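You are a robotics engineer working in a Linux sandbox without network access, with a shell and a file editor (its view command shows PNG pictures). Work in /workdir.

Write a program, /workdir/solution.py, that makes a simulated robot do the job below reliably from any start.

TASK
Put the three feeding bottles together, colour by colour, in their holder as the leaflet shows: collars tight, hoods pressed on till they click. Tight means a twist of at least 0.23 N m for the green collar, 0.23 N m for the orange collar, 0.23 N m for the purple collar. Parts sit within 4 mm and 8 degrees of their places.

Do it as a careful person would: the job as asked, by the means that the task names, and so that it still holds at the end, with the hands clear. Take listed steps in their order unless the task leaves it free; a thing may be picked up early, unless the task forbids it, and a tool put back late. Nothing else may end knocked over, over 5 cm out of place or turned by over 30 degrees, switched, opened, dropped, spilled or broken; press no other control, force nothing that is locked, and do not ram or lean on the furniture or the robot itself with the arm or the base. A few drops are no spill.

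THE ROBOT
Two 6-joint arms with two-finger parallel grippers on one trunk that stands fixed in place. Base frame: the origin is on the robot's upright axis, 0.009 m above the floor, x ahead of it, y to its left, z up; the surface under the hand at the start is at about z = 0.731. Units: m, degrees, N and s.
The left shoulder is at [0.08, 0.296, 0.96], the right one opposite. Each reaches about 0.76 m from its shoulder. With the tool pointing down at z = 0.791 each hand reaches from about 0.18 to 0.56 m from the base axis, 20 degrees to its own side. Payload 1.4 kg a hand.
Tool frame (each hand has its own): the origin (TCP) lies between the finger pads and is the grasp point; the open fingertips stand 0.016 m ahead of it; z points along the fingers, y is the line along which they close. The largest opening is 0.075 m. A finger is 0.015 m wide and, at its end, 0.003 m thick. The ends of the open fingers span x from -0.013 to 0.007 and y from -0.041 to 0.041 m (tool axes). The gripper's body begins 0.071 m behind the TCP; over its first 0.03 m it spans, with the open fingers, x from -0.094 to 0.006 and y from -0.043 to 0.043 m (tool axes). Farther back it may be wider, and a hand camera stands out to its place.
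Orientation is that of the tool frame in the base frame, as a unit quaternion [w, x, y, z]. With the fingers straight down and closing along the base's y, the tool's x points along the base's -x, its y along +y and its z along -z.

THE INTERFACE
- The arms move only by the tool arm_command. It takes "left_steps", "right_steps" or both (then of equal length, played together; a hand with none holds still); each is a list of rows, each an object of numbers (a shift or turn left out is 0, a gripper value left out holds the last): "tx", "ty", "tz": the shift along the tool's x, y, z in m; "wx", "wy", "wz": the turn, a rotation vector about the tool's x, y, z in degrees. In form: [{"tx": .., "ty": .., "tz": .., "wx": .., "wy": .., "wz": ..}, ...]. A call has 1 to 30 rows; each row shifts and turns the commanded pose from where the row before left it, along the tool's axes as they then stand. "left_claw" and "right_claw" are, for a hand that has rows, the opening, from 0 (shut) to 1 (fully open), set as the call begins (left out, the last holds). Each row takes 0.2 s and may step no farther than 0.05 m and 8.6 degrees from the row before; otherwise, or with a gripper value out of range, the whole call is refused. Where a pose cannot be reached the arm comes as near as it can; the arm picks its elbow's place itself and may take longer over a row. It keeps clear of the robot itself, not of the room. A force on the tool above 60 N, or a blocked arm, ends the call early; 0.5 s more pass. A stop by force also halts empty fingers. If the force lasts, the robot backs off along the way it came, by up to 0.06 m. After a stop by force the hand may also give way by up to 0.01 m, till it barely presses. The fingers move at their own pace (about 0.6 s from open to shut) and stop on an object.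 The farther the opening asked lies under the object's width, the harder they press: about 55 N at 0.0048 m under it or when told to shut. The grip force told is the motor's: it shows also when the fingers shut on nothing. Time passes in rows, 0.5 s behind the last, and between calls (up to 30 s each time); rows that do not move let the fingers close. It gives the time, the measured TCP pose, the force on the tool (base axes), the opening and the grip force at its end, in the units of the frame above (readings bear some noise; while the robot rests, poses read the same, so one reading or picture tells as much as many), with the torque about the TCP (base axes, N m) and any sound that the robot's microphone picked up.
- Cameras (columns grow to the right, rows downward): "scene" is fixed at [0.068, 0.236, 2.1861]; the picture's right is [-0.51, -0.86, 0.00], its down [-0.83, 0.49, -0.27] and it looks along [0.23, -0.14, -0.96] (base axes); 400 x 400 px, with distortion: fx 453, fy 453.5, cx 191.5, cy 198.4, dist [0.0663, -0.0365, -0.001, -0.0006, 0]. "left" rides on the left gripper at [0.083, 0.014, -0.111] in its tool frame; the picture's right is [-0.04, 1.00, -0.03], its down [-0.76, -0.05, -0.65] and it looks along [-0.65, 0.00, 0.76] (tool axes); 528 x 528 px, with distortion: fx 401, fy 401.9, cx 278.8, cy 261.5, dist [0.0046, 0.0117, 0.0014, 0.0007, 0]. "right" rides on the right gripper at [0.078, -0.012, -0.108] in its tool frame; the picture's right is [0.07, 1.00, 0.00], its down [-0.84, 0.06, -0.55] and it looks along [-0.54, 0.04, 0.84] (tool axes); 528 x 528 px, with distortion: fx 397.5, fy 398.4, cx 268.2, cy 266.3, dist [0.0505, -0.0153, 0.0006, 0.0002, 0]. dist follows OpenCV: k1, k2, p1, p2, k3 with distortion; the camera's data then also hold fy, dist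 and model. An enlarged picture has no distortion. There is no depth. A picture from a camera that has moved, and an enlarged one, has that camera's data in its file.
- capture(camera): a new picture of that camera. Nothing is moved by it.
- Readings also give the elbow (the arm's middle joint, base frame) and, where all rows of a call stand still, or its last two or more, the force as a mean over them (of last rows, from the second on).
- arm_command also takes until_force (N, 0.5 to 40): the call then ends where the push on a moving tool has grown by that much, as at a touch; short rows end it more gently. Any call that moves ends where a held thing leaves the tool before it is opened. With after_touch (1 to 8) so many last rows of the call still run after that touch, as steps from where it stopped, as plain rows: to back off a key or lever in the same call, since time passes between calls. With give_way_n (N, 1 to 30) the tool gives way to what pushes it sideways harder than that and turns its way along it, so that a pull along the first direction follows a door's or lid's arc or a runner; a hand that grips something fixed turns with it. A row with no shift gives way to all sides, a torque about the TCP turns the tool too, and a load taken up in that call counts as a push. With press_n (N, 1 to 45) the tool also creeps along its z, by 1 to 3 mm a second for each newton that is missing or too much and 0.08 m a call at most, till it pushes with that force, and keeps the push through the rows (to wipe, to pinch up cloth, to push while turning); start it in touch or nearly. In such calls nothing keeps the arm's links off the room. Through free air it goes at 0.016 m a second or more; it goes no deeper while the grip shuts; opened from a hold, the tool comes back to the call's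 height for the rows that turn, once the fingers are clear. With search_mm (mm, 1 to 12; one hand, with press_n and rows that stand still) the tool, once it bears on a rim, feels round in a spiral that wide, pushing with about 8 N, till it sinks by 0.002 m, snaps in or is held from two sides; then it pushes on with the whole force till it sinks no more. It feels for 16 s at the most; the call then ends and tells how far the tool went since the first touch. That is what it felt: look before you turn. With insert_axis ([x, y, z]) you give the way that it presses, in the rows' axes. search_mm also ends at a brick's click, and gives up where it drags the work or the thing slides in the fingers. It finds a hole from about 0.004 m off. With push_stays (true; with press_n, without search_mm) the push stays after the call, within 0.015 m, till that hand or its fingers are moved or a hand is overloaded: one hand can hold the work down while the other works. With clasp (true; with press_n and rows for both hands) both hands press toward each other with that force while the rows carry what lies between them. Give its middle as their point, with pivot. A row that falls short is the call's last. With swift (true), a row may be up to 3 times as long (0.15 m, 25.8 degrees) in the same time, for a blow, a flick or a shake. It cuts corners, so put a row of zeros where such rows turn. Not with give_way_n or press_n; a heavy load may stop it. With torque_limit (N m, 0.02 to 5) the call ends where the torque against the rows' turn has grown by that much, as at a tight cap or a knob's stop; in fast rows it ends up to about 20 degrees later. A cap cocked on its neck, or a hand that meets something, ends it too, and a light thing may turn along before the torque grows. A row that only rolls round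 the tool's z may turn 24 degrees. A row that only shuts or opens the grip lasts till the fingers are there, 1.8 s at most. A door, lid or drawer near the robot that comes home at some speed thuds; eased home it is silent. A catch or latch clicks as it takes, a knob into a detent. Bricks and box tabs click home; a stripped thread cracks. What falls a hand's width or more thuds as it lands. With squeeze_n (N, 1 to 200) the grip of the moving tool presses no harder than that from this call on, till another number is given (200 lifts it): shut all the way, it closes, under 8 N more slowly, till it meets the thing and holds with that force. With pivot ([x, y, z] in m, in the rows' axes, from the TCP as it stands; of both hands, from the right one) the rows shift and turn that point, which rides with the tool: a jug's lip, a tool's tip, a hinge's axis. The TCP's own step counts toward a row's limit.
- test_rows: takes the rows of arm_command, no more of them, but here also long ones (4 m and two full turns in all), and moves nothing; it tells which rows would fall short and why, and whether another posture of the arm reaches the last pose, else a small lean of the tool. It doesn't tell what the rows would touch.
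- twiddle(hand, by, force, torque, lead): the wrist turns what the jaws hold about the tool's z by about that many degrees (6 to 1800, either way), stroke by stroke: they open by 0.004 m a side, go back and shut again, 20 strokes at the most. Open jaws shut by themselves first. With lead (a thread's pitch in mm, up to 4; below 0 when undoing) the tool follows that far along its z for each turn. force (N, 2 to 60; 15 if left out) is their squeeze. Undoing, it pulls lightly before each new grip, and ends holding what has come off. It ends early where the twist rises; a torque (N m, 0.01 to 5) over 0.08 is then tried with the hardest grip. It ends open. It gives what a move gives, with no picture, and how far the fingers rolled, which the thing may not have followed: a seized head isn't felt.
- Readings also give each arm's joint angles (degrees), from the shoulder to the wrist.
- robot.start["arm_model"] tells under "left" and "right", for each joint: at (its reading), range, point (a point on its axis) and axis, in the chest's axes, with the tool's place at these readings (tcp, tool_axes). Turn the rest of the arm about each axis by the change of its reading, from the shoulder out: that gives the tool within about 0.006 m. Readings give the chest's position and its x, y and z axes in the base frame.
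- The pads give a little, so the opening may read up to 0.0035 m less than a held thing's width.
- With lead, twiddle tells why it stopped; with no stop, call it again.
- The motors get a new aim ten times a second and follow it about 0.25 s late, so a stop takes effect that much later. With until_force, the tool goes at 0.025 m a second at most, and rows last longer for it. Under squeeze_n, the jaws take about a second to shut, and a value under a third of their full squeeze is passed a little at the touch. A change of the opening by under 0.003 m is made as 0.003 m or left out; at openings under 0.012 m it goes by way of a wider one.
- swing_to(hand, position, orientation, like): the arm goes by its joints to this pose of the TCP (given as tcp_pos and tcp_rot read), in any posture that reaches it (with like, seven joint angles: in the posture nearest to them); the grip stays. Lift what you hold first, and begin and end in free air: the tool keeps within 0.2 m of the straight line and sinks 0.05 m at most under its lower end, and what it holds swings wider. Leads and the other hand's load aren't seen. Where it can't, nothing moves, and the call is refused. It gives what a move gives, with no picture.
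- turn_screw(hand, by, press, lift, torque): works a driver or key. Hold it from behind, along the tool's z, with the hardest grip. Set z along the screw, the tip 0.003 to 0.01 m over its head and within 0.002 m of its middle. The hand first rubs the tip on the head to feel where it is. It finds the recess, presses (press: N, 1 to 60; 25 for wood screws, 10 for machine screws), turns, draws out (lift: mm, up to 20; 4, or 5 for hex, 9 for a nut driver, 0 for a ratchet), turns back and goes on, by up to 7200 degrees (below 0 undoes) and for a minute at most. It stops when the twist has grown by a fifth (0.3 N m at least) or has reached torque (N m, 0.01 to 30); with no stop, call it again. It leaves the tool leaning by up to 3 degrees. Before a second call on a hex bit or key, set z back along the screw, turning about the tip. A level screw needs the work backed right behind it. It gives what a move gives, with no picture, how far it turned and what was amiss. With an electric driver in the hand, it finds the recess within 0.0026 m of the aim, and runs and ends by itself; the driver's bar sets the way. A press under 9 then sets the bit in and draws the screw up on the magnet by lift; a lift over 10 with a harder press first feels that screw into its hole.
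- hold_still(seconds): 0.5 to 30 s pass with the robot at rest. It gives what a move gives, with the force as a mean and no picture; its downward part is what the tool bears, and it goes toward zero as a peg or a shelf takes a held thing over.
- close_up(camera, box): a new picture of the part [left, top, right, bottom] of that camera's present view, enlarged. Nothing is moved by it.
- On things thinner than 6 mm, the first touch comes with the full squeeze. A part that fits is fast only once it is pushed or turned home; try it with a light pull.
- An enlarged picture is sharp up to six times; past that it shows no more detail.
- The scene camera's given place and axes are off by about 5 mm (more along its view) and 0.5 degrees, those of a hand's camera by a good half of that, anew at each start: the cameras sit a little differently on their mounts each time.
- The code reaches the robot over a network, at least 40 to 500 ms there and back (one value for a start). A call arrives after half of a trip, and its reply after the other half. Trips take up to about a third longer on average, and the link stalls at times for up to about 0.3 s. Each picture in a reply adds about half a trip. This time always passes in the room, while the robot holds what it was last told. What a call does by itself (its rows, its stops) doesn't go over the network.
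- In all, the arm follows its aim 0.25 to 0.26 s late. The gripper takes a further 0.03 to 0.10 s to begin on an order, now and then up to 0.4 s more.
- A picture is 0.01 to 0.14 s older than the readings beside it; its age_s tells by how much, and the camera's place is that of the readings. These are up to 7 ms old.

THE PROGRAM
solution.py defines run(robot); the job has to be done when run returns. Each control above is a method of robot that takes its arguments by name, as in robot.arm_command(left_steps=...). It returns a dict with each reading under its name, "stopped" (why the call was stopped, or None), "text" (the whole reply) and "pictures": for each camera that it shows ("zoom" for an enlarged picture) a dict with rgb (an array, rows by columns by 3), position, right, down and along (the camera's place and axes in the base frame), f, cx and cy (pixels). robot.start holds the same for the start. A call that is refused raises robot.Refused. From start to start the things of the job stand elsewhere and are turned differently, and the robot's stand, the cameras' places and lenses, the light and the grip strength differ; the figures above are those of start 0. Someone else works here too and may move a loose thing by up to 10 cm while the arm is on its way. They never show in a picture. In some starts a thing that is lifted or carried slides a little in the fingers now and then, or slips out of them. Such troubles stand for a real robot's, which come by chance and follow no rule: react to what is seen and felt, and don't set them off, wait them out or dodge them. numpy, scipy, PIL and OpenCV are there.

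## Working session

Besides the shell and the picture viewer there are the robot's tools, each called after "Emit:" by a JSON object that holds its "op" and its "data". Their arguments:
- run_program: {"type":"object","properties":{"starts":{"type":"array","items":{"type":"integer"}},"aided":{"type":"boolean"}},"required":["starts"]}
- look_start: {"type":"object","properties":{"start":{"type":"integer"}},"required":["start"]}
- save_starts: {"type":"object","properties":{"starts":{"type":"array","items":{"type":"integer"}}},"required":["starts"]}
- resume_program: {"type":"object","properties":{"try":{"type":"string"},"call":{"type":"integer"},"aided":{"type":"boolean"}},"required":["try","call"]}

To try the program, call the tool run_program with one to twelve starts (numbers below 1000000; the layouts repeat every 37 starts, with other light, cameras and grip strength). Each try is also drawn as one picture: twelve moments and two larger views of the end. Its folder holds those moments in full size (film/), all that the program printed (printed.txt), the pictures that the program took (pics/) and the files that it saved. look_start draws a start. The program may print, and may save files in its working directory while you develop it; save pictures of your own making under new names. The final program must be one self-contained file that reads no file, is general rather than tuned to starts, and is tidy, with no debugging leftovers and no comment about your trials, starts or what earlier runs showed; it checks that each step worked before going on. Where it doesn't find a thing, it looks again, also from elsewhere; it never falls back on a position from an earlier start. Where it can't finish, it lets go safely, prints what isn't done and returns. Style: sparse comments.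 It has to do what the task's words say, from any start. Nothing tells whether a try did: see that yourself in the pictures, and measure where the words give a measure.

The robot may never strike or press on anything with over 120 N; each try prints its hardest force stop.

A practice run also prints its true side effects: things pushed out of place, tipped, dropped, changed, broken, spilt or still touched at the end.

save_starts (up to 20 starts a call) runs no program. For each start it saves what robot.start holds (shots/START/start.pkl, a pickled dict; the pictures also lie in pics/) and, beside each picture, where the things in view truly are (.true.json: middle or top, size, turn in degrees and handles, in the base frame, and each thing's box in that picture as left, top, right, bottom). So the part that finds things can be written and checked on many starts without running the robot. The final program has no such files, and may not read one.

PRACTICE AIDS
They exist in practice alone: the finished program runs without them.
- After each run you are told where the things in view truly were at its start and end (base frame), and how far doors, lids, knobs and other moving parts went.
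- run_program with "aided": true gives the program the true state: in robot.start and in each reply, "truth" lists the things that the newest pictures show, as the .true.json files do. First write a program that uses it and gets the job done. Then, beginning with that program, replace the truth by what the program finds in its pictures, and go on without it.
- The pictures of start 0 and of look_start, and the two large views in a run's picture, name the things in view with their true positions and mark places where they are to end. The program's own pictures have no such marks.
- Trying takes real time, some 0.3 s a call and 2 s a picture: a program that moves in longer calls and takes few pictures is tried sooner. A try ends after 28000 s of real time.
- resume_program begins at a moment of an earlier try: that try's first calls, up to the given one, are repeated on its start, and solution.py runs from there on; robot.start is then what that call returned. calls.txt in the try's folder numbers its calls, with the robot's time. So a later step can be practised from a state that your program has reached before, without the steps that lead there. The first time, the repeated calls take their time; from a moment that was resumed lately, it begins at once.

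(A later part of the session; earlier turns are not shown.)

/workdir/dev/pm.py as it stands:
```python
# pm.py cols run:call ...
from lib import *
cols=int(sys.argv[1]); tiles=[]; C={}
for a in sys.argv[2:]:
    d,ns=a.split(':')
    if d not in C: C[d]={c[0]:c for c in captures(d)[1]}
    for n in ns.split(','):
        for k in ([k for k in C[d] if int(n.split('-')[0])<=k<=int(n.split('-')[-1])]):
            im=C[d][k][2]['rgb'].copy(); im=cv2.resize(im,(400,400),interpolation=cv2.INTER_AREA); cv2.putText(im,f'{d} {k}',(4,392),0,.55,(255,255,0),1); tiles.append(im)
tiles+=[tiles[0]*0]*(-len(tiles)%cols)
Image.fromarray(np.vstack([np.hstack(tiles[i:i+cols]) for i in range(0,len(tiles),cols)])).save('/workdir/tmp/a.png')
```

```bash
cd /workdir; ./L 031_start7 | awk '/CHECKPOINT s2/{f=1} f' | grep -v settle | cut -c1-210 | sed -n 1,200p | grep -v "misfit nipple" | head -120
```

```text
[259 580.4] CHECKPOINT s2
[259 580.4] plan green collar 2.2934
[259 580.4] hover right green collar [0.309 -0.396 0.754] 0.7309 [-17.4 12.4 147.6 1.1 -12.6 -28.2]
[265 593.7] view gc:0.93/0.2 oc:0.82/0.2 gh:0.75/0.5 ph:0.81/1.1 [0.11 -0.02 -0. -0.01 0. 0.04]
[268 603.5] shut 0.0464 gap 0.001 F [0.2 -0.4 0.5] M [-0.02 0. 0.01] open 46.1 60.5
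[269 603.5] T collar [0.305, -0.397] z0.753 yaw100.0 tilt0 
[270 607.5] hover right green collar [0.465 0.017 0.847] 0.0 [37. 45.1 69.3 42.4 2.4 3.4]
[274 617.1] view gr:0.91!0.1 gb:0.56/0.4 cn:0.88/0.7 cn:0.98/0.3 [0.07 0.01 0.01 0.03 -0.09 0.03]
[274 617.1] T collar [0.462, 0.015] z0.899 yaw-171.0 tilt1 
[274 617.1] held green collar 0.9586 [-0.238 -0.17 -0.082] [-0.124 0.004 0.058]
[278 634.5] push 0 err [-0.502 -0.428 -0.381] [-0.2 0.2 0.] gap 0.020 F [-1. -0.5 4.6] M [-0.08 -0.02 -0.01] open 46.1 59.8
[282 643.8] view gr:0.90!0.1 gb:0.72/0.2 cn:0.78/0.3 gc:0.85/0.3 cn:0.95/0.2 [0.01 0.04 0.01 -0.02 0.05 -0.01]
[282 643.8] misfit green collar 0.8967 0.7214 [0.026 -0.017 -0.023] [-0.173 0.342 0.]
[282 643.8] T holder [0.452, -0.059] z0.749 yaw-99.0 tilt0 bottle [0.463, 0.015] z0.757 yaw32.0 tilt0 collar [0.463, 0.015] z0.847 yaw-171.0 tilt0 
[282 643.8] plan orange collar 1.2241
[282 643.8] hover right orange collar [0.347 -0.332 0.754] 0.5016 [-6.7 20.7 133.1 15.5 -6.1 -26.]
[286 654.1] view pc:0.81/0.2 oc:0.87/0.2 oh:0.94/0.7 gh:0.75/0.7 ph:0.81/0.5 [0.11 -0. -0. -0.03 -0.02 0.06]
[289 663.8] shut 0.0464 gap 0.002 F [-0.5 0.2 -0.3] M [0. 0. -0.01] open 45.6 60.4
[290 663.8] T collar [0.343, -0.334] z0.753 yaw-178.0 tilt0 
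[291 667.8] hover right orange collar [0.455 -0.058 0.847] 0.16 [30.2 42.7 71.7 53.3 7.5 23.1]
[295 677.0] view gr:0.80!0.3 gb:0.69/0.3 cn:0.00!0.0 gc:0.87!0.2 or:0.99!0.5 ob:0.82/0.4 cn:0.95/0.7 cn:0.96/0.6 [-0.01 0.01 0.02 0.03 -0.12 0.02]
[295 677.0] T collar [0.453, -0.059] z0.901 yaw-90.0 tilt0 
[295 677.0] held orange collar 0.8083 [0.307 -0.142 -0.332] [0.019 -0.031 -0.005]
[299 694.0] push 0 err [-0.65 -0.877 -0.114] [-0.2 -0.1 0.] gap 0.013 F [-1.3 -1.4 3.8] M [-0.08 -0.01 -0.02] open 45.6 60.0
[303 702.7] view gr:0.78!0.3 gb:0.76/0.3 cn:0.95/0.4 gc:0.94/0.2 or:0.98!0.5 ob:0.87/0.2 cn:0.91/0.8 oc:0.95/0.4 cn:0.93/0.7 [-0. 0.06 0.02 -0. 0.02 -0.]
[303 702.7] misfit orange collar 0.9509 0.7488 [0.079 0.061 -0.652] [-0.319 0.516 0.]
[303 702.7] T holder [0.453, -0.058] z0.749 yaw-99.0 tilt0 bottle [0.452, -0.058] z0.757 yaw168.0 tilt0 collar [0.452, -0.058] z0.847 yaw-90.0 tilt0 
[303 702.7] plan purple collar 0.6845
[303 702.7] hover right purple collar [0.326 -0.278 0.754] 0.0745 [3.8 20.4 133.6 18.5 1.7 3.5]
[307 711.7] view pc:0.77/0.2 oh:0.93/0.3 [0.1 0.03 -0.02 -0.03 0.05 0.03]
[310 721.3] shut 0.0464 gap 0.002 F [0. 0.6 0.7] M [0.01 -0.01 0.02] open 46.0 59.6
[311 721.3] T collar [0.323, -0.28] z0.753 yaw-113.0 tilt0 
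[312 725.3] hover right purple collar [0.443 -0.131 0.847] 0.36 [23.6 37.2 80.8 55.3 7.1 32.4]
[316 733.1] view gr:0.73/0.3 gb:0.64!0.1 or:0.96!0.3 ob:0.90/0.4 cn:0.00!0.0 oc:0.79!0.1 pr:0.85!0.6 pb:0.78/0.2 cn:0.96/0.4 [0.02 0.03 0.02 0.04 0.06 -0.01]
[316 733.1] T collar [0.442, -0.133] z0.902 yaw-63.0 tilt0 
[316 733.1] held purple collar 0.6968 [0.119 -0.218 -0.22] [0.047 0.017 -0.008]
[320 750.1] push 0 err [-0.415 -0.18 0.008] [-0.1 -0. -0.1] gap 0.010 F [0.7 0.4 3.1] M [-0.04 0.05 0.] open 46.0 59.8
[324 759.1] view gr:0.61!0.1 gb:0.00!0.0 cn:0.00!0.0 gc:0.93/0.2 or:0.97!0.3 ob:0.79/0.3 cn:0.84/0.6 oc:0.79/0.3 pr:0.85!0.6 pb:0.78/0.2 cn:0.77/0.3 pc:0.94/0.3 [-0.05 0.04 0.02 -0.01 0.05 -0.01]
[324 759.1] misfit purple collar 0.9407 0.7536 [0.063 0.091 -0.468] [-0.118 0.291 0.]
[324 759.1] T holder [0.453, -0.058] z0.749 yaw-99.0 tilt0 bottle [0.442, -0.131] z0.757 yaw-71.0 tilt0 collar [0.442, -0.131] z0.847 yaw-63.0 tilt0 
[324 759.1] CHECKPOINT s4
[324 759.1] wrench left 60 -60 0.4951
[324 759.1] hover left green collar [0.466 0.016 0.841] 0.8503 [-34.5 49.6 60.2 56.5 -9.3 -27.8]
[330 773.5] view gr:1.00!0.0 gb:0.87/0.3 cn:0.75/0.7 gc:0.92/0.3 or:0.96!0.3 ob:0.84/0.2 cn:0.86/0.2 oc:0.90/0.3 pr:0.90!0.3 pb:0.59!0.0 pc:0.89/0.2 [-0.01 0.03 -0. -0.04 0.02 -0.]
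[335 793.5] shut 0.0464 gap 0.001 F [-0.8 0.6 -0.5] M [0.03 0.01 0.] open 44.7 59.8
[336 798.3] stroke err [-0.98 0.77 -2.92] [0.4 -0.2 1.4] gap 0.065 F [-1.9 0.9 16.4] M [-0.08 0.13 0.04] open 44.7 59.6
[340 804.4] misfit green collar 0.7876 0.7128 [0.28 -2.49 -2.9] [0.472 -0.115 0.]
[340 804.4] total 120 collar at 92.567
[340 804.4] T holder [0.453, -0.058] z0.749 yaw-99.0 tilt0 bottle [0.464, 0.016] z0.757 yaw30.0 tilt0 collar [0.464, 0.016] z0.846 yaw69.0 tilt0 
[342 813.0] shut 0.0464 gap 0.001 F [0.4 0. -0.1] M [-0.01 0.01 0.02] open 44.7 59.7
[343 817.8] stroke err [-0.47 0.57 -3.51] [0.7 -0.1 1.4] gap 0.065 F [-1.5 0.8 18.2] M [-0.07 0.08 0.07] open 44.7 59.6
[347 824.4] misfit green collar 0.7867 0.7128 [1.04 -2.61 -2.53] [0.467 -0.086 0.]
[347 824.4] total 240 collar at 91.3415
[347 824.4] T holder [0.453, -0.058] z0.749 yaw-99.0 tilt0 bottle [0.464, 0.016] z0.757 yaw27.0 tilt0 collar [0.464, 0.016] z0.844 yaw-50.0 tilt0 
[351 839.2] shut 0.0464 gap 0.002 F [-3. 1.9 -0.1] M [0.03 -0.01 0.04] open 44.7 60.0
[352 844.1] stroke err [1.03 1.86 -4.58] [0.9 -0.3 0.9] gap 0.064 F [-1.4 2. 14.1] M [-0.21 -0.04 0.05] open 44.7 59.7
[356 850.4] misfit green collar 0.8316 0.7026 [0.17 -1.67 -0.9] [0.404 -0.027 0.]
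[356 850.4] total 360 collar at 90.6205
[356 850.4] T holder [0.453, -0.058] z0.749 yaw-99.0 tilt0 bottle [0.464, 0.016] z0.757 yaw24.0 tilt0 collar [0.464, 0.016] z0.843 yaw-171.0 tilt0 
[359 862.0] shut 0.0464 gap 0.002 F [0.4 -0.8 0.7] M [0.01 0.03 0.02] open 44.7 60.3
[360 866.8] stroke err [-0.4 0.9 -5.6] [1.1 -0.3 1.2] gap 0.063 F [-1.8 1.6 14.2] M [-0.13 -0.08 0.11] open 44.7 60.0
[364 872.9] misfit green collar 0.822 0.6974 [0.3 -3.22 -2.56] [0.523 -0.045 0.]
[364 872.9] total 480 collar at 89.1362
[364 872.9] T holder [0.453, -0.058] z0.749 yaw-99.0 tilt0 bottle [0.463, 0.016] z0.757 yaw22.0 tilt0 collar [0.463, 0.016] z0.842 yaw69.0 tilt0 
[370 893.6] shut 0.0464 gap 0.001 F [0.6 -1.8 0.4] M [0.01 0.04 -0.04] open 44.6 59.6
[371 898.5] stroke err [-0.603 0.459 -0.142] [0.4 -0. 2.1] gap 0.067 F [-2.4 1.5 15.8] M [-0.08 0.19 0.22] open 44.6 60.4
[375 904.6] misfit green collar 0.8962 0.6904 [0.95 -1.94 -1.22] [0.382 -0.153 0.]
[375 904.6] total 600 collar at 88.6009
[375 904.6] T holder [0.453, -0.058] z0.749 yaw-99.0 tilt0 bottle [0.464, 0.015] z0.757 yaw-34.0 tilt0 collar [0.464, 0.015] z0.841 yaw-51.0 tilt0 
[379 919.1] shut 0.0464 gap 0.002 F [-1.8 0.7 -0.2] M [0.01 0. 0.02] open 44.6 59.7
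[380 924.0] stroke err [0.68 0.87 -1.03] [0.3 -0.3 2.2] gap 0.066 F [-0.8 2. 16.8] M [-0.18 0.09 0.2] open 44.6 60.3
[384 930.1] misfit green collar 0.7206 0.6904 [0.93 -0.871 -0.838] [0.534 -0.131 0.]
[384 930.1] total 720 collar at 87.8619
[384 930.1] T holder [0.453, -0.058] z0.749 yaw-99.0 tilt0 bottle [0.465, 0.016] z0.757 yaw-153.0 tilt0 collar [0.465, 0.016] z0.841 yaw-170.0 tilt0 
[385 934.8] closed green
[385 934.8] hover right green closed bottle [0.466 0.017 0.758] 0.04 [36.2 45.5 70. 41.8 7. 13.2]
[391 949.8] view gr:0.79!0.1 gc:0.73/0.3 cn:1.00/0.8 oc:0.88/0.7 [0.05 0. 0.01 0.03 -0.02 0.]
[395 963.9] shut 0.0463 gap 0.004 F [-0.1 0.9 0.] M [-0.02 0. -0.03] open 45.6 60.4
[398 967.9] tight route -0.0013
[400 972.4] held green closed bottle 0.8425 [-1.45 1.29 1.1] [-0.977 -0.606 0.453]
[404 984.4] T bottle [0.34, -0.061] z0.938 yaw-161.0 tilt37 collar [0.34, -0.089] z1.008 yaw-175.0 tilt37 hood [0.413, -0.443] z0.753 yaw98.0 tilt0 
[405 986.8] shut 0.0463 gap 0.004 F [0.2 0.4 0.1] M [-0.06 0.04 0.02] open 46.6 60.3
[406 988.3] wring 21.5 0.2955 0.25
[407 989.9] wring 20.0 0.4455 0.364
[408 991.5] wring 18.5 0.5526 0.4465
[410 992.8] T bottle [0.339, -0.061] z0.938 yaw-161.0 tilt38 collar [0.339, -0.089] z1.009 yaw-177.0 tilt38 hood [0.413, -0.443] z0.753 yaw98.0 tilt0 
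[415 1006.2] hover right green closed bottle [0.467 0.016 0.758] 0.04 [36.1 46. 68.9 42.9 6.9 13.2]
[416 1006.2] tight route -0.0013
[419 1014.2] view cn:1.00/0.7 oc:0.80/0.8 gr:0.67/0.3 [-0.02 0.03 0.01 0. -0.03 0.01]
[419 1014.2] held green closed bottle 0.8469 [0.443 0.955 -0.373] [-0.718 0.176 0.324]
[425 1035.7] push 0 err [0.26 0.1 -1.69] [-0.2 -0. 0.2] gap 0.014 F [-1.1 -1.1 2.8] M [0. -0.04 -0.02] open 45.6 59.5
[429 1045.0] view gr:0.88!0.1 gc:0.76/0.3 [-0.03 -0.02 -0. 0.02 -0. -0.]
[429 1045.0] misfit green closed bottle 0.8769 0.8357 [-0.009 0.101 0.094] [0.176 -0.164 0.]
[429 1045.0] T holder [0.453, -0.058] z0.749 yaw-99.0 tilt0 bottle [0.464, 0.016] z0.757 yaw-152.0 tilt0 
[429 1045.0] wrench right 60 5 0.4627
[429 1045.0] hover right orange collar [0.454 -0.057 0.841] 0.3528 [30.4 42.9 72.7 52.2 7.5 23.1]
[433 1051.3] view gr:0.82!0.3 gc:0.76/0.3 or:0.98!0.3 ob:0.87/0.2 cn:0.91/0.7 oc:0.92/0.4 cn:1.00/0.9 pc:0.96/0.6 [0.01 0.03 0.01 -0.02 -0.01 0.]
[437 1068.2] shut 0.0463 gap 0.004 F [0.8 0.7 0.] M [0. 0.01 0.02] open 46.1 60.6
[438 1071.2] stroke err [0.29 -1.04 -2.74] [-0.2 0.2 1.3] gap 0.061 F [1.5 0.8 17.2] M [-0.09 -0.26 0.06] open 46.1 60.3
[442 1077.3] misfit orange collar 0.8319 0.7254 [0.909 -0.475 -0.235] [-0.466 0.285 0.]
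[442 1077.3] total 55 collar at 93.1699
[442 1077.3] T holder [0.453, -0.058] z0.749 yaw-99.0 tilt0 bottle [0.452, -0.058] z0.757 yaw166.0 tilt0 collar [0.452, -0.058] z0.846 yaw-145.0 tilt0 
[445 1087.2] shut 0.0463 gap 0.004 F [-0.9 -0.2 0.6] M [0.01 -0.02 0.] open 46.1 59.9
[446 1090.2] stroke err [-0.58 -0.03 -3.53] [-0.1 0.7 1.3] gap 0.060 F [0.1 0.8 16.9] M [0.01 -0.25 0.05] open 46.1 60.1
[450 1096.3] misfit orange collar 0.8996 0.7128 [-0.234 -0.822 -0.643] [-0.407 0.374 0.]
[450 1096.3] total 110 collar at 92.8678
[450 1096.3] T holder [0.453, -0.058] z0.749 yaw-99.0 tilt0 bottle [0.452, -0.058] z0.757 yaw165.0 tilt0 collar [0.452, -0.058] z0.846 yaw160.0 tilt0 
[453 1106.0] shut 0.0463 gap 0.005 F [-0.9 -0.8 0.2] M [-0.04 -0.01 -0.01] open 45.8 60.1
[454 1109.0] stroke err [-1.39 0.37 -2.93] [-0. 0.8 1.2] gap 0.060 F [0.7 0.4 17.8] M [0.1 -0.09 0.02] open 45.8 60.4
[458 1115.1] misfit orange collar 0.899 0.7077 [-0.294 -0.899 -0.314] [-0.332 0.472 0.]
[458 1115.1] total 165 collar at 92.5832
[458 1115.1] T holder [0.453, -0.058] z0.749 yaw-99.0 tilt0 bottle [0.452, -0.058] z0.757 yaw164.0 tilt0 collar [0.452, -0.058] z0.845 yaw105.0 tilt0 
[461 1124.8] shut 0.0463 gap 0.003 F [0.4 -0.5 1.] M [0.01 0.01 -0.04] open 44.8 60.3
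[462 1127.8] stroke err [0.38 0.58 -2.28] [-0.1 0.4 1.4] gap 0.062 F [-0.2 0.3 18.5] M [-0.04 -0.25 0.04] open 44.8 59.9
[466 1134.0] misfit orange collar 0.9602 0.7026 [-0.64 -1.24 -0.12] [-0.254 0.292 0.]
[466 1134.0] total 220 collar at 91.8313
[466 1134.0] T holder [0.453, -0.058] z0.749 yaw-99.0 tilt0 bottle [0.452, -0.058] z0.757 yaw163.0 tilt0 collar [0.452, -0.058] z0.844 yaw50.0 tilt0 
[469 1143.7] shut 0.0463 gap 0.004 F [-1. -0.6 0.4] M [0.01 0. -0.02] open 45.1 59.5
[470 1146.6] stroke err [0.11 -0.13 -3.02] [-0.2 0.7 1.4] gap 0.061 F [0.4 1.6 16.8] M [-0.04 -0.25 0.06] open 45.1 60.3
[474 1152.8] misfit orange collar 0.9372 0.6923 [0.09 -1.21 -0.14] [-0.4 0.339 0.]
```

```bash
cd /workdir; W=200 ./T 031_start7 678 930 | grep -E "misfit|press|push|TROUBLE|examine|hunt|  T |\] T|heard|held|CHECK|stand|tip" | head -70; for s in 7 0 20; do ./L 031_start$s | grep -E "wring" | tr '\n' ' ' | sed 's/\[[0-9]* [0-9.]*\] wring//g' ; echo; done
```

```text
[678 1654.5] misfit purple closed bottle 0.8957 0.8871 [-0.013 -0.025 0.008] [-0.11 -0.06 0.]
[678 1654.5] T holder [0.453, -0.058] z0.749 yaw-99.0 tilt0 bottle [0.441, -0.132] z0.757 yaw161.0 tilt0 
[678 1654.5] CHECKPOINT s5
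[687 1677.6] T hood [0.413, -0.442] z0.753 yaw98.0 tilt0 
[692 1691.0] T hood [0.463, 0.017] z0.902 yaw157.0 tilt0 
[692 1691.0] held green hood 0.6986 [-0.037 0.087 -0.261] [-0.681 0.648 0.317]
[698 1713.5] push 0 err [0. 1.08 4.43] [0.3 -0.1 0.1] gap 0.022 F [-1.2 0.1 4.8] M [-0.09 0.06 0.01] open 46.4 34.3
[700 1716.5] press 10 err [-0.29 1.48 3.71] [0.3 0. 0.2] gap 0.050 F [0. 0.3 10.7] M [-0.15 0.11 0.] open 46.3 60.0
[701 1718.0] press 16 err [-1.17 1.07 2.2] [0.1 0. 0.2] gap 0.077 F [0.6 0.1 14.9] M [-0.26 0.11 0.03] open 46.3 59.1
[702 1719.6] press 24 err [-3.59 -0.45 -0.47] [-0.4 0.6 0.3] gap 0.111 F [-0.8 -0.2 22.6] M [-0.29 0.24 0.06] open 46.3 59.2
[703 1721.2] press 32 err [-5.4 -2.3 -7.3] [-1.2 1.4 0.2] gap 0.141 F [0.2 0.5 29.5] M [-0.45 0.19 0.] open 46.3 59.3
[704 1722.8] press 40 err [-5.7 -2.7 -8.9] [-1.3 1.3 0.3] gap 0.174 F [0.5 1.3 34.7] M [-0.42 0.21 -0.02] open 46.3 59.4
[705 1724.3] press 48 err [-5.3 -3.2 -10.2] [-1.4 1.5 0.2] gap 0.198 F [-0.4 1.5 40.1] M [-0.39 0.09 0.02] open 46.4 59.1
[710 1735.0] misfit green hood 0.4732 0.955 [-0.15 -1.01 1.] [0.657 0.869 -0.]
[710 1735.0] TROUBLE the green hood doesnt seem to sit right
[710 1735.0] CHECKPOINT trouble
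[717 1748.0] misfit green hood 0.4226 1.0 [0.546 -0.533 -0.797] [-0.205 0.89 0.]
[720 1752.1] misfit green hood 0.5259 1.0 [0.35 -0.41 -1.91] [-1.08 0.14 0.]
[725 1762.3] misfit orange closed bottle 0.8909 0.8809 [-0.032 0.089 -0.211] [-0.013 -0.21 0.]
[728 1765.3] misfit purple closed bottle 0.9222 0.8809 [-0.044 0.07 -0.048] [-0.046 -0.235 0.]
[738 1789.8] T hood [0.43, -0.297] z0.753 yaw-37.0 tilt0 
[743 1801.6] T hood [0.452, -0.059] z0.905 yaw-35.0 tilt0 
[743 1801.6] held orange hood 0.9429 [0.166 0.237 0.397] [-1. 1.09 0.27]
[748 1821.0] push 0 err [-0.8 0.12 4.16] [0.2 0. 0.1] gap 0.015 F [0.6 -0.4 4.3] M [-0.01 0.06 0.02] open 46.2 35.0
[750 1823.8] press 10 err [-1.07 -0.38 3.43] [-0. 0.2 0.1] gap 0.037 F [0.1 0.4 9.7] M [0.01 0.15 0.] open 46.0 59.2
[751 1825.3] >> arm_command None [heard: thud]
[751 1825.3] press 16 err [-2.72 -1.79 2.57] [-0.2 0.7 -0.] gap 0.057 F [-0.9 -1.2 15.9] M [0.02 0.28 0.] open 46.0 59.0
[752 1826.9] press 24 err [-6.7 -2.7 -0.4] [-0.4 1.6 0.2] gap 0.082 F [0. -0.5 23.5] M [0.05 0.36 0.01] open 46.0 58.7
[753 1828.5] press 32 err [-9.1 -3.1 -5.9] [-0.6 2.5 0.3] gap 0.105 F [1.4 -0.1 29.7] M [0.13 0.3 0.04] open 46.0 58.8
[754 1830.1] >> arm_command None [heard: snap]
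[754 1830.1] press 40 err [-6.2 -4.1 -12.] [-1.3 2.1 0.3] gap 0.129 F [0.4 2.2 36.4] M [-0.3 0.01 0.02] open 46.0 59.8
[759 1840.2] misfit orange hood 0.81 1.0 [0.128 -0.975 0.24] [-1.38 -1.02 0.]
[759 1840.2] T holder [0.453, -0.058] z0.749 yaw-99.0 tilt0 bottle [0.452, -0.057] z0.757 yaw44.0 tilt0 hood [0.452, -0.057] z0.855 yaw-36.0 tilt0 
[769 1865.3] T hood [0.421, -0.359] z0.753 yaw-74.0 tilt0 
[774 1877.5] T hood [0.44, -0.132] z0.903 yaw-11.0 tilt0 
[774 1877.5] held purple hood 0.8858 [0.024 -0.191 -0.575] [0.03 -0.083 -0.005]
[778 1894.2] push 0 err [-1.78 -1.14 4.7] [-0.2 -0.4 -0.] gap 0.014 F [-0.3 -0.6 5.7] M [-0.11 0. 0.03] open 46.7 34.3
[780 1896.9] press 10 err [-2.06 -1.95 4.] [-0.3 -0.3 -0.1] gap 0.030 F [-0.3 -1. 8.2] M [-0.13 0.04 0.01] open 46.6 60.3
[781 1898.5] press 16 err [-2.15 -1.65 3.57] [-0.4 -0.1 -0.] gap 0.047 F [-1.4 -1.5 15.1] M [-0.26 0.08 0.01] open 46.6 59.7
[782 1900.1] press 24 err [-2.23 -1.63 2.54] [-0.8 0.1 -0.] gap 0.069 F [-1. 0. 24.] M [-0.36 0.13 0.] open 46.6 59.9
[783 1901.6] press 32 err [-4.32 -3.66 -3.3] [-1.2 1.1 -0.] gap 0.085 F [-0.2 0.9 29.4] M [-0.38 0.06 -0.01] open 46.6 60.2
[784 1903.2] press 40 err [-4.91 -3.15 -4.41] [-1.3 1.2 -0.] gap 0.106 F [-1. 0.8 36.1] M [-0.43 0.02 0.03] open 46.6 60.2
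[785 1904.8] press 48 err [-3.9 -2.3 -5.7] [-1.2 0.8 0.1] gap 0.128 F [-0.4 1.5 42.] M [-0.55 -0.1 -0.03] open 46.6 59.5
[790 1915.1] misfit purple hood 0.8768 1.0 [-0.05 0.23 -1.83] [-0.477 -0.66 0.]
[790 1915.1] T holder [0.453, -0.058] z0.749 yaw-99.0 tilt0 bottle [0.441, -0.132] z0.757 yaw161.0 tilt0 hood [0.441, -0.132] z0.856 yaw-15.0 tilt0 
[790 1915.1] CHECKPOINT s6
[797 1928.0] misfit green hood 0.287 1.0 [0.18 0.08 -2.1] [-0.443 0.102 0.]
[800 1932.1] misfit green hood 0.2239 1.0 [0.04 0.45 -2.86] [-0.021 0.153 0.]
[803 1937.2] misfit green hood 0.2235 1.0 [0.24 0.21 -2.94] [0.028 0.015 -0.]
[808 1947.5] misfit orange hood 0.8457 1.0 [-0.338 -0.859 0.335] [1.09 -0.84 0.]
[811 1950.4] misfit purple hood 0.8132 1.0 [0.12 0.19 -3.85] [0.917 -0.388 0.]
[816 1960.8] examine green hood 0.825 0.7477 [0.47 0.005 0.827] [-0.132 0.502 0.855]
[819 1969.0] examine green hood 0.7035 0.5536 [0.473 0.014 0.821] [-0.291 0.105 0.951]
[819 1969.0] examined green hood [0.472 0.008 0.822] [-0.204 0.342 0.917] [np.float64(1.8392465893569334), np.float64(3.6698477904905484)] 67.9982
[819 1969.0] T hood [0.482, 0.224] z0.744 yaw-141.0 tilt90 hood [0.452, -0.057] z0.855 yaw-36.0 tilt0 hood [0.441, -0.132] z0.856 yaw-15.0 tilt0 
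[822 1975.1] hunt green hood 1 green []
[822 1975.1] hunt green hood 1 None []
[822 1975.1] hunt green hood 13 green []
[822 1975.1] hunt green hood 13 None []
[822 1975.1] T hood [0.482, 0.224] z0.744 yaw-141.0 tilt90 hood [0.452, -0.057] z0.855 yaw-36.0 tilt0 hood [0.441, -0.132] z0.856 yaw-15.0 tilt0 
[825 1982.6] hunt green hood 1 green []
[825 1982.6] hunt green hood 1 None []
[825 1982.6] hunt green hood 13 green []
[825 1982.6] hunt green hood 13 None []
[825 1982.6] T hood [0.482, 0.224] z0.744 yaw-141.0 tilt90 hood [0.452, -0.057] z0.855 yaw-36.0 tilt0 hood [0.441, -0.132] z0.856 yaw-15.0 tilt0 
[828 1991.5] hunt green hood 1 green []
[828 1991.5] hunt green hood 1 None []
[828 1991.5] hunt green hood 13 green [(0.55, array([0.819, -0.122, 0.75])), (0.67, array([0.721, -0.083, 0.809]))]
[831 1998.0] examine green hood 0.2006 1.0 [0.714 -0.061 0.819] [0.234 0.972 -0.016]
[831 1998.0] hunt green hood 13 None []
 21.5 0.2955 0.25  20.0 0.4455 0.364  18.5 0.5526 0.4465  21.5 0.2903 0.2386  20.0 0.4061 0.3246  18.5 0.5095 0.4334  21.5 0.3201 0.2482  20.0 0.3763 0.3157  18.5 0.4534 0.3763 
 21.5 0.3199 0.1743  20.0 0.3918 0.2647  18.5 0.4585 0.3051  17.0 0.5716 0.4147  21.5 0.1103 0.0392  18.0 0.1726 0.1261  16.5 0.2384 0.1788  15.0 0.3132 0.2283  13.5 0.3017 0.2184  12.0 0.4797 0.3342  10.5 0.5361 0.4317  21.5 0.2945 0.213  20.0 0.3903 0.2667  18.5 0.4561 0.3499  17.0 0.4982 0.3246  15.5 0.5418 0.476 
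 21.5 0.3243 0.1945  20.0 0.3945 0.2716  18.5 0.4438 0.3455  17.0 0.5263 0.392  21.5 0.2997 0.2339  20.0 0.376 0.2288  18.5 0.442 0.3622  17.0 0.5578 0.414  21.5 0.375 0.297  20.0 0.463 0.3233  18.5 0.5462 0.4428 
```

```bash
cd /workdir; cat dev/tr.py; python3 dev/tr.py 031_start7 685 930 hood | cut -c1-220 | head -40; cd dev; python3 pm.py 4 031_start7:692,710,717,720,725,743,759,790
```

```text
# tr.py run from to names...  : truth at each capture
from lib import *
_,caps=captures(sys.argv[1])
for n,h,pic,op,tr in caps:
    if int(sys.argv[2])<=n<=int(sys.argv[3]):
        print(n,h,' | '.join(f"{x['name'][0]}{x['name'].split()[-1][:3]} {int(x['centre'][0]*1000)},{int(x['centre'][1]*1000)} z{int(x['foot_top_z'][0]*1000)} t{x['tilt']}"+(f" y{x['yaw']}" if 'holder' in x['name'] else '') for x in tr or [] if any(k in x['name'] for k in sys.argv[4:])))
687 right ghoo 413,-442 z753 t0 | ohoo 430,-297 z753 t0 | phoo 421,-360 z753 t0
692 right ghoo 463,17 z902 t0 | ohoo 430,-297 z753 t0 | phoo 421,-360 z753 t0
710 right ghoo 469,19 z853 t9 | ohoo 430,-297 z753 t0 | phoo 421,-360 z753 t0
717 left ghoo 469,19 z853 t9 | ohoo 430,-297 z753 t0 | phoo 421,-360 z753 t0
720 left ghoo 469,19 z853 t9 | ohoo 430,-297 z753 t0 | phoo 421,-360 z753 t0
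725 right ghoo 469,19 z853 t9 | ohoo 430,-297 z753 t0 | phoo 421,-360 z753 t0
728 right ghoo 469,19 z853 t9 | ohoo 430,-297 z753 t0 | phoo 421,-360 z753 t0
732 right ghoo 469,19 z853 t9 | ohoo 430,-297 z753 t0 | phoo 421,-360 z753 t0
738 right ghoo 469,19 z853 t9 | ohoo 430,-297 z753 t0 | phoo 421,-360 z753 t0
743 right ghoo 469,19 z853 t9 | ohoo 452,-59 z905 t0 | phoo 421,-360 z753 t0
759 right ghoo 482,224 z744 t90 | ohoo 452,-57 z855 t0 | phoo 421,-360 z753 t0
763 right ghoo 482,224 z744 t90 | ohoo 452,-57 z855 t0 | phoo 421,-360 z753 t0
769 right ghoo 482,224 z744 t90 | ohoo 452,-57 z855 t0 | phoo 421,-359 z753 t0
774 right ghoo 482,224 z744 t90 | ohoo 452,-57 z855 t0 | phoo 440,-132 z903 t0
790 right ghoo 482,224 z744 t90 | ohoo 452,-57 z855 t0 | phoo 441,-132 z856 t0
797 left ghoo 482,224 z744 t90 | ohoo 452,-57 z855 t0 | phoo 441,-132 z856 t0
800 left ghoo 482,224 z744 t90 | ohoo 452,-57 z855 t0 | phoo 441,-132 z856 t0
803 left ghoo 482,224 z744 t90 | ohoo 452,-57 z855 t0 | phoo 441,-132 z856 t0
808 right ghoo 482,224 z744 t90 | ohoo 452,-57 z855 t0 | phoo 441,-132 z856 t0
811 right ghoo 482,224 z744 t90 | ohoo 452,-57 z855 t0 | phoo 441,-132 z856 t0
816 left ghoo 482,224 z744 t90 | ohoo 452,-57 z855 t0 | phoo 441,-132 z856 t0
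819 left ghoo 482,224 z744 t90 | ohoo 452,-57 z855 t0 | phoo 441,-132 z856 t0
822 left ghoo 482,224 z744 t90 | ohoo 452,-57 z855 t0 | phoo 441,-132 z856 t0
825 left ghoo 482,224 z744 t90 | ohoo 452,-57 z855 t0 | phoo 441,-132 z856 t0
828 left ghoo 482,224 z744 t90 | ohoo 452,-57 z855 t0 | phoo 441,-132 z856 t0
831 left ghoo 482,224 z744 t90 | ohoo 452,-57 z855 t0 | phoo 441,-132 z856 t0
834 left ghoo 482,224 z744 t90 | ohoo 452,-57 z855 t0 | phoo 441,-132 z856 t0
837 left ghoo 482,224 z744 t90 | ohoo 452,-57 z855 t0 | phoo 441,-132 z856 t0
840 left ghoo 482,224 z744 t90 | ohoo 452,-57 z855 t0 | phoo 441,-132 z856 t0
843 left ghoo 482,224 z744 t90 | ohoo 452,-57 z855 t0 | phoo 441,-132 z856 t0
847 left ghoo 482,224 z744 t90 | ohoo 452,-57 z855 t0 | phoo 441,-132 z856 t0
852 left ghoo 481,224 z743 t90 | ohoo 452,-57 z855 t0 | phoo 441,-132 z856 t0
872 right ghoo 347,-48 z749 t0 | ohoo 452,-57 z855 t0 | phoo 441,-132 z856 t0
875 right ghoo 347,-48 z749 t0 | ohoo 452,-57 z855 t0 | phoo 441,-132 z856 t0
878 right ghoo 347,-48 z749 t0 | ohoo 452,-57 z855 t0 | phoo 441,-132 z856 t0
884 left ghoo 347,-48 z749 t0 | ohoo 452,-57 z855 t0 | phoo 441,-132 z856 t0
891 left ghoo 346,-48 z749 t0 | ohoo 452,-57 z855 t0 | phoo 441,-132 z856 t0
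896 left ghoo 464,16 z906 t0 | ohoo 452,-57 z855 t0 | phoo 441,-132 z856 t0
913 left ghoo 464,17 z855 t0 | ohoo 452,-57 z855 t0 | phoo 441,-132 z856 t0
918 left ghoo 464,17 z855 t0 | ohoo 452,-57 z855 t0 | phoo 441,-132 z856 t0
```

View /workdir/tmp/a.png

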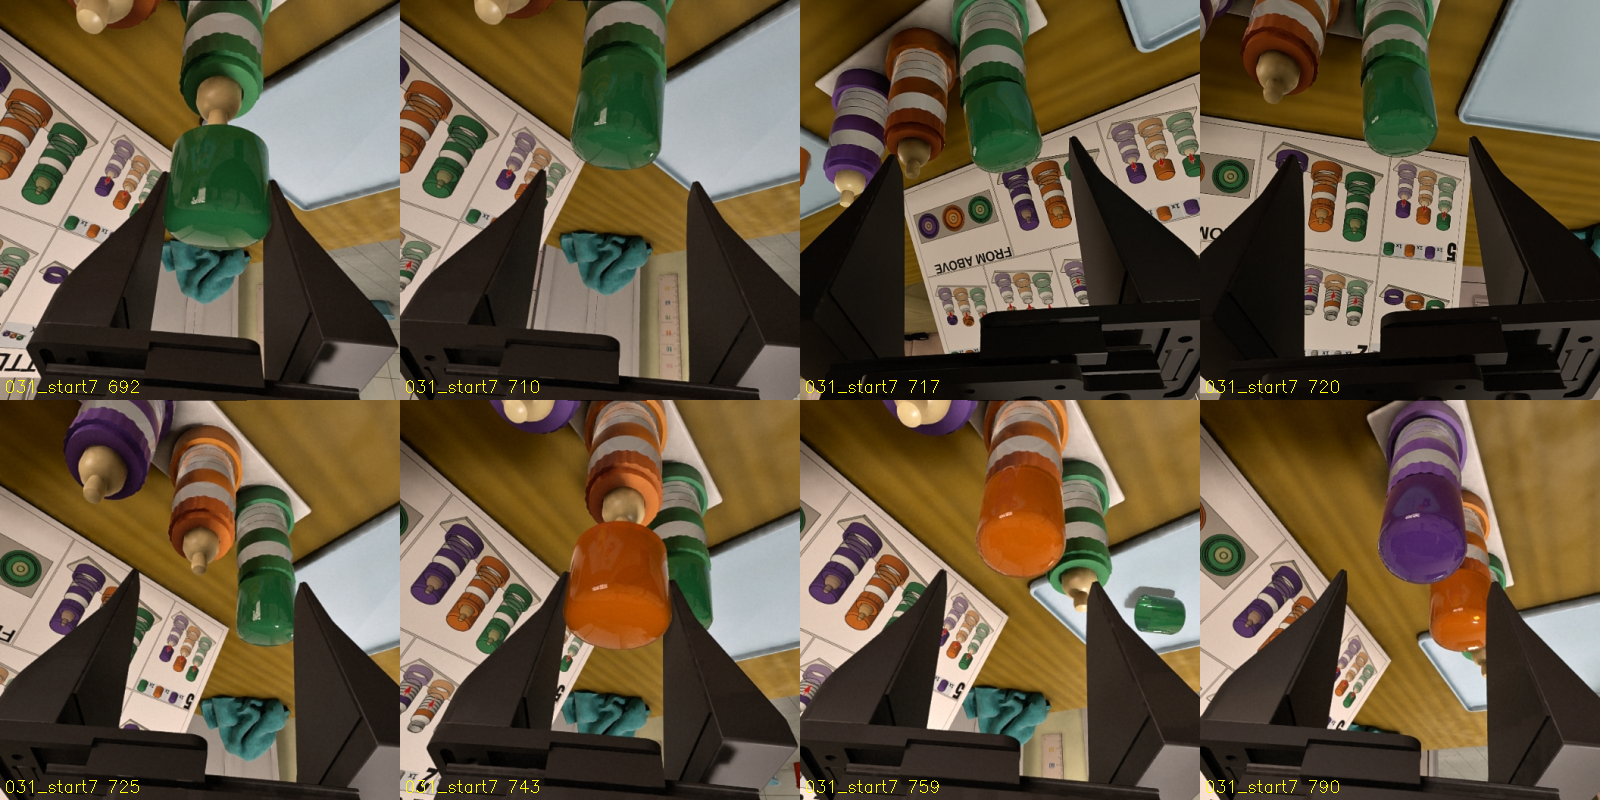

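```bash
cd /workdir; for r in 031_start7 031_start0 031_start20; do echo == $r; ./L $r | awk '/CHECKPOINT s5/{f=1} f' | grep -E "press|push|heard|held .*hood|hover.*hood.* 0\.8" | cut -c1-150 | tail -n +$([ $r = 031_start7 ] && echo 29 || echo 1) | head -40; done; ls runs | tail -40 | tr '\n' ' '
```

```text
== 031_start7
[892 2154.4] hover left green hood [0.466 0.018 0.856] 0.04 [-34.2 42. 68. 49.7 -5.3 -8.1]
[896 2162.1] held green hood 0.9403 [-0.095 0.258 -0.558] [-0.745 -0.237 0.27]
[901 2181.5] push 0 err [-0.843 0.069 -0.23] [-0. -0.1 -0.] gap 0.014 F [0.3 0.2 2.2] M [-0.03 -0.01 -0.01] open 46.2 34.6
[903 2184.3] press 10 err [-1.13 0.17 -1.23] [0. 0. -0.1] gap 0.039 F [-1.4 1. 5.7] M [-0.01 -0.03 0.] open 45.9 58.8
[904 2185.8] press 16 err [-1.91 0.48 -2.71] [0.3 0.3 -0.1] gap 0.064 F [-1.4 1.5 13.2] M [-0.03 -0.04 -0.01] open 45.9 58.2
[905 2187.4] press 24 err [-2.88 1.49 -4.38] [0.6 0.7 -0.2] gap 0.095 F [-2.2 1.3 21.5] M [-0.02 -0.07 0.01] open 45.9 59.1
[906 2189.0] press 32 err [-5.3 3. -12.3] [1.5 1.8 -0.2] gap 0.120 F [-1.2 1.3 26.8] M [-0.1 -0.12 -0.01] open 45.9 58.5
[907 2190.6] press 40 err [-5.7 3.5 -13.9] [1.5 1.9 -0.2] gap 0.150 F [-2.7 1.8 33.6] M [-0.09 -0.15 0.03] open 45.9 58.6
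[908 2192.1] >> arm_command None [heard: snap]
[908 2192.1] press 48 err [-5.9 4.1 -16.4] [1.8 2.2 -0.2] gap 0.178 F [-0.2 -0.3 39.3] M [-0.18 -0.31 -0.01] open 45.9 58.7
== 031_start0
[624 1476.2] hover left green hood [0.509 0.166 0.84] 0.0 [-18.3 23.3 109.7 6.4 1. -1.]
[628 1484.2] held green hood 0.6905 [-0.203 -0.25 -0.618] [0.58 2.23 -0.48]
[633 1503.4] push 0 err [-0.717 0.614 -0.202] [0. 0.1 0.] gap 0.025 F [0.3 -0.3 3.5] M [0.02 0. 0.] open 46.8 31.2
[635 1506.5] press 10 err [-2.01 1.21 -1.67] [0.2 0.6 0.1] gap 0.055 F [-1.1 1.2 6.2] M [-0.05 0.04 0.02] open 46.8 54.7
[636 1508.1] press 16 err [-3.49 1.1 -3.83] [0.3 0.9 0.1] gap 0.089 F [-0.8 0.1 11.3] M [-0.03 0.04 0.] open 46.8 54.7
[637 1509.6] >> arm_command None [heard: snap]
[637 1509.6] press 24 err [-8. 2.5 -8.2] [0.5 2. 0.] gap 0.129 F [-0.5 -0.7 21.7] M [0.05 0.32 -0.01] open 46.8 55.2
[657 1557.7] hover right orange hood [0.511 0.092 0.84] 0.1139 [39.1 49. 66.9 23.5 7.8 9.3]
[661 1566.0] held orange hood 0.9184 [-0.09 0.03 -1.11] [-0.054 0.169 0.045]
[666 1585.5] push 0 err [0.7 0.69 4.3] [0.4 -0.3 0.2] gap 0.033 F [-0.6 -0.8 6.2] M [-0.03 0.08 -0.02] open 46.8 32.4
[668 1588.1] press 10 err [-0.48 0.95 2.42] [0.1 -0.2 0.1] gap 0.071 F [-1.7 -0.6 7.8] M [-0.13 0.01 0.01] open 46.4 54.2
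[669 1589.6] press 16 err [-1.56 -0.26 -0.01] [-0.3 0.3 0.2] gap 0.110 F [-2.5 -0.9 14.1] M [-0.21 0.05 0.03] open 46.4 54.1
[670 1591.2] press 24 err [-4.12 -0.93 -4.84] [-0.8 0.7 0.2] gap 0.159 F [-1.8 -2.3 22.1] M [-0.34 0.21 0.06] open 46.4 54.6
[671 1592.7] press 32 err [-5.9 -2.1 -11.9] [-1.4 1.5 0.4] gap 0.197 F [-2.1 -1.3 27.2] M [-0.38 0.2 0.04] open 46.4 54.4
[672 1594.2] press 40 err [-6.1 -2. -12.1] [-1.4 1.5 0.4] gap 0.201 F [-1.5 -1. 28.2] M [-0.32 0.26 0.] open 46.4 54.6
[673 1595.7] press 48 err [-6. -2.3 -12.7] [-1.4 1.5 0.3] gap 0.206 F [-1.8 -0.6 29.8] M [-0.41 0.34 0.01] open 46.4 54.0
[688 1631.4] hover right purple hood [0.512 0.017 0.84] 0.0 [34.6 46.5 67.3 35.1 0.5 0.7]
[692 1638.7] held purple hood 0.8842 [-0.845 -0.073 -0.183] [0.321 0.903 -0.185]
[698 1661.0] push 0 err [0.145 0.013 -0.911] [-0.1 0.3 -0.] gap 0.022 F [0.8 1.6 4.1] M [-0.09 0.03 -0.03] open 46.4 31.2
[700 1663.7] press 10 err [-0.84 0.69 -2.4] [-0.2 0.4 0.2] gap 0.050 F [0.9 1.6 7.8] M [-0.04 0.08 -0.04] open 46.4 54.4
[701 1665.2] press 16 err [-1.33 0.86 -4.2] [-0.2 0.4 0.2] gap 0.081 F [-0.1 -0.2 14.6] M [-0.09 0.17 -0.02] open 46.4 54.4
[702 1666.7] press 24 err [-2.6 0. -6.9] [-0.5 0.8 0.3] gap 0.121 F [-1.2 -1.1 21.4] M [-0.01 0.07 -0.01] open 46.4 53.9
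[703 1668.3] press 32 err [-5.5 -1.8 -15.5] [-1.1 1.9 0.3] gap 0.154 F [-0.4 -1.9 25.7] M [-0.02 0. 0.01] open 46.4 53.9
[704 1669.8] >> arm_command None [heard: snap]
[704 1669.8] press 40 err [-7.5 -2.4 -18.] [-1.4 2.4 0.4] gap 0.190 F [-0.3 0. 35.2] M [-0.34 0.5 0.] open 46.4 54.2
[1727 3774.1] hover left orange hood [0.568 0.178 0.806] inf [-23.5 90.5 14.3 116. 21.4 -25.]
[1740 3795.8] hover left orange hood [0.568 0.178 0.805] inf [-23.5 90.6 14.2 116. 21.4 -24.9]
[1751 3807.6] hover left orange hood [0.568 0.179 0.806] inf [-23.4 90.6 14.1 116. 21.4 -24.9]
[1762 3819.3] hover left orange hood [0.568 0.179 0.806] inf [-23.4 90.6 14.1 116. 21.4 -24.9]
[1773 3831.1] hover left orange hood [0.568 0.179 0.806] inf [-23.4 90.6 14. 116.1 21.5 -24.8]
[1784 3842.9] hover left orange hood [0.568 0.179 0.806] inf [-23.4 90.6 13.9 116.2 21.5 -24.9]
[1795 3854.8] hover left orange hood [0.568 0.179 0.806] inf [-23.3 90.6 13.8 116.3 21.5 -24.9]
[1806 3866.6] hover left orange hood [0.568 0.179 0.806] inf [-23.3 90.7 13.7 116.3 21.5 -24.9]
== 031_start20
[772 1896.7] hover left green hood [0.509 0.292 0.846] 0.2002 [-0.8 42.8 68.3 59.9 1.5 9.1]
[776 1904.6] held green hood 0.8563 [1.02 -0.18 -0.28] [0.356 -0.033 -0.064]
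[780 1921.1] push 0 err [-0.24 -0.68 4.91] [0. -0.3 -0.1] gap 0.014 F [-2.7 0.7 3.3] M [0.07 0.11 0.01] open 47.8 31.0
[782 1923.9] press 10 err [-0.63 -0.38 3.9] [0.1 -0.2 -0.] gap 0.032 F [0. -0.1 7.7] M [0.06 0.16 0.01] open 47.8 51.8
[783 1925.5] press 16 err [-1.79 1.02 1.96] [0.5 0.3 0.1] gap 0.049 F [0. -0.1 13.9] M [0.13 0.2 0.01] open 47.8 52.3
[784 1927.1] press 24 err [-0.59 1.13 -2.94] [0.4 0.3 0.1] gap 0.071 F [-1.9 0. 19.9] M [-0.01 -0.25 0.05] open 47.6 52.0
[785 1928.7] >> arm_command None [heard: snap]
[785 1928.7] press 32 err [-3.6 0.9 -8.8] [0.3 1.4 0.1] gap 0.089 F [-1.6 0.4 26.8] M [-0.02 -0.34 0.] open 47.6 51.7
[801 1969.3] hover left orange hood [0.529 0.218 0.846] 0.64 [-1.8 27.7 101.4 18.1 -32. -38.8]
[805 1977.8] held orange hood 0.7311 [2.31 0.3 -3.07] [-0.051 -0.251 0.051]
[809 1994.8] push 0 err [0.87 -0.86 4.56] [-0.4 -0.3 0.1] gap 0.027 F [0.5 0.9 5.6] M [0.03 0.16 -0.03] open 48.1 30.9
[811 1997.6] press 10 err [0.4 -0.15 3.15] [-0.3 0. 0.2] gap 0.055 F [-0.7 -0.3 9.] M [0.01 0.12 0.05] open 47.8 52.8
[812 1999.2] press 16 err [-0.39 0.04 2.05] [-0.1 0.1 0.3] gap 0.086 F [-1.3 0.9 14.2] M [0.02 0.21 0.03] open 47.8 52.4
[813 2000.8] press 24 err [-3.68 0.05 -4.08] [-0. 1.4 0.3] gap 0.120 F [-2.4 1.6 22.9] M [0.12 0.37 -0.02] open 47.8 53.1
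[814 2002.4] press 32 err [-5.3 0.4 -7.5] [0.2 1.9 0.4] gap 0.157 F [-1.1 0.4 28.7] M [0.02 0.32 -0.03] open 47.8 53.0
[815 2004.0] press 40 err [-6.5 0.5 -8.7] [0.3 2.2 0.4] gap 0.193 F [-1.2 1.6 35.2] M [0. 0.39 -0.08] open 47.8 52.5
[816 2005.6] press 48 err [-6.6 0.6 -9.4] [0.2 2.3 0.5] gap 0.203 F [-1.2 1. 38.] M [0. 0.44 -0.06] open 47.8 53.1
[844 2057.1] hover left orange hood [0.543 0.212 0.87] 4.6067 [-10.3 49.1 57.3 61.1 -7.2 -27.7]
[941 2290.0] held orange hood 0.9149 [0.27 -0.26 -1.68] [0.149 -0.776 0.144]
[953 2303.7] held orange hood 0.9518 [-0.534 -0.292 -0.675] [0.16 -1.42 0.16]
[965 2317.3] held orange hood 0.976 [-0.08 -0.002 -0.137] [-0.153 -0.204 -0.159]
[977 2330.8] held orange hood 0.929 [0.031 -0.225 0.17] [0.11 0.152 0.116]
[989 2344.6] held orange hood 0.9282 [-0.045 -0.135 -0.001] [0.024 -0.036 0.025]
[1001 2358.2] held orange hood 0.9518 [-0.13 0.241 -0.379] [-0.487 -0.512 -0.509]
[1013 2371.7] held orange hood 0.929 [0.133 -0.181 0.41] [0. 0.489 0.]
[1025 2385.3] held orange hood 0.9282 [-0.056 -0.026 0.187] [0.013 0.017 0.014]
[1037 2398.9] held orange hood 0.9059 [0.026 -0.135 -0.09] [-0.13 -0.142 -0.136]
[1049 2412.6] held orange hood 0.9282 [0.038 -0.156 0.084] [-0.098 0.129 -0.103]
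[1054 2421.3] held orange hood 0.9048 [0.004 -0.162 0.022] [-0.088 0.026 -0.092]
024_start12 024_start19 024_start20 024_start36 024_start7 025_start0 025_start10 025_start12 025_start19 025_start20 025_start36 025_start7 025_start9 026_start0 026_start12 026_start19 026_start20 026_start36 026_start7 027_start36 028_start36 029_start7 030_start7 031_start0 031_start18 031_start19 031_start20 031_start28 031_start7 toy0 toy10 toy12 toy19 toy20 toy23 toy28 toy36 toy5 toy7 toy9 
```

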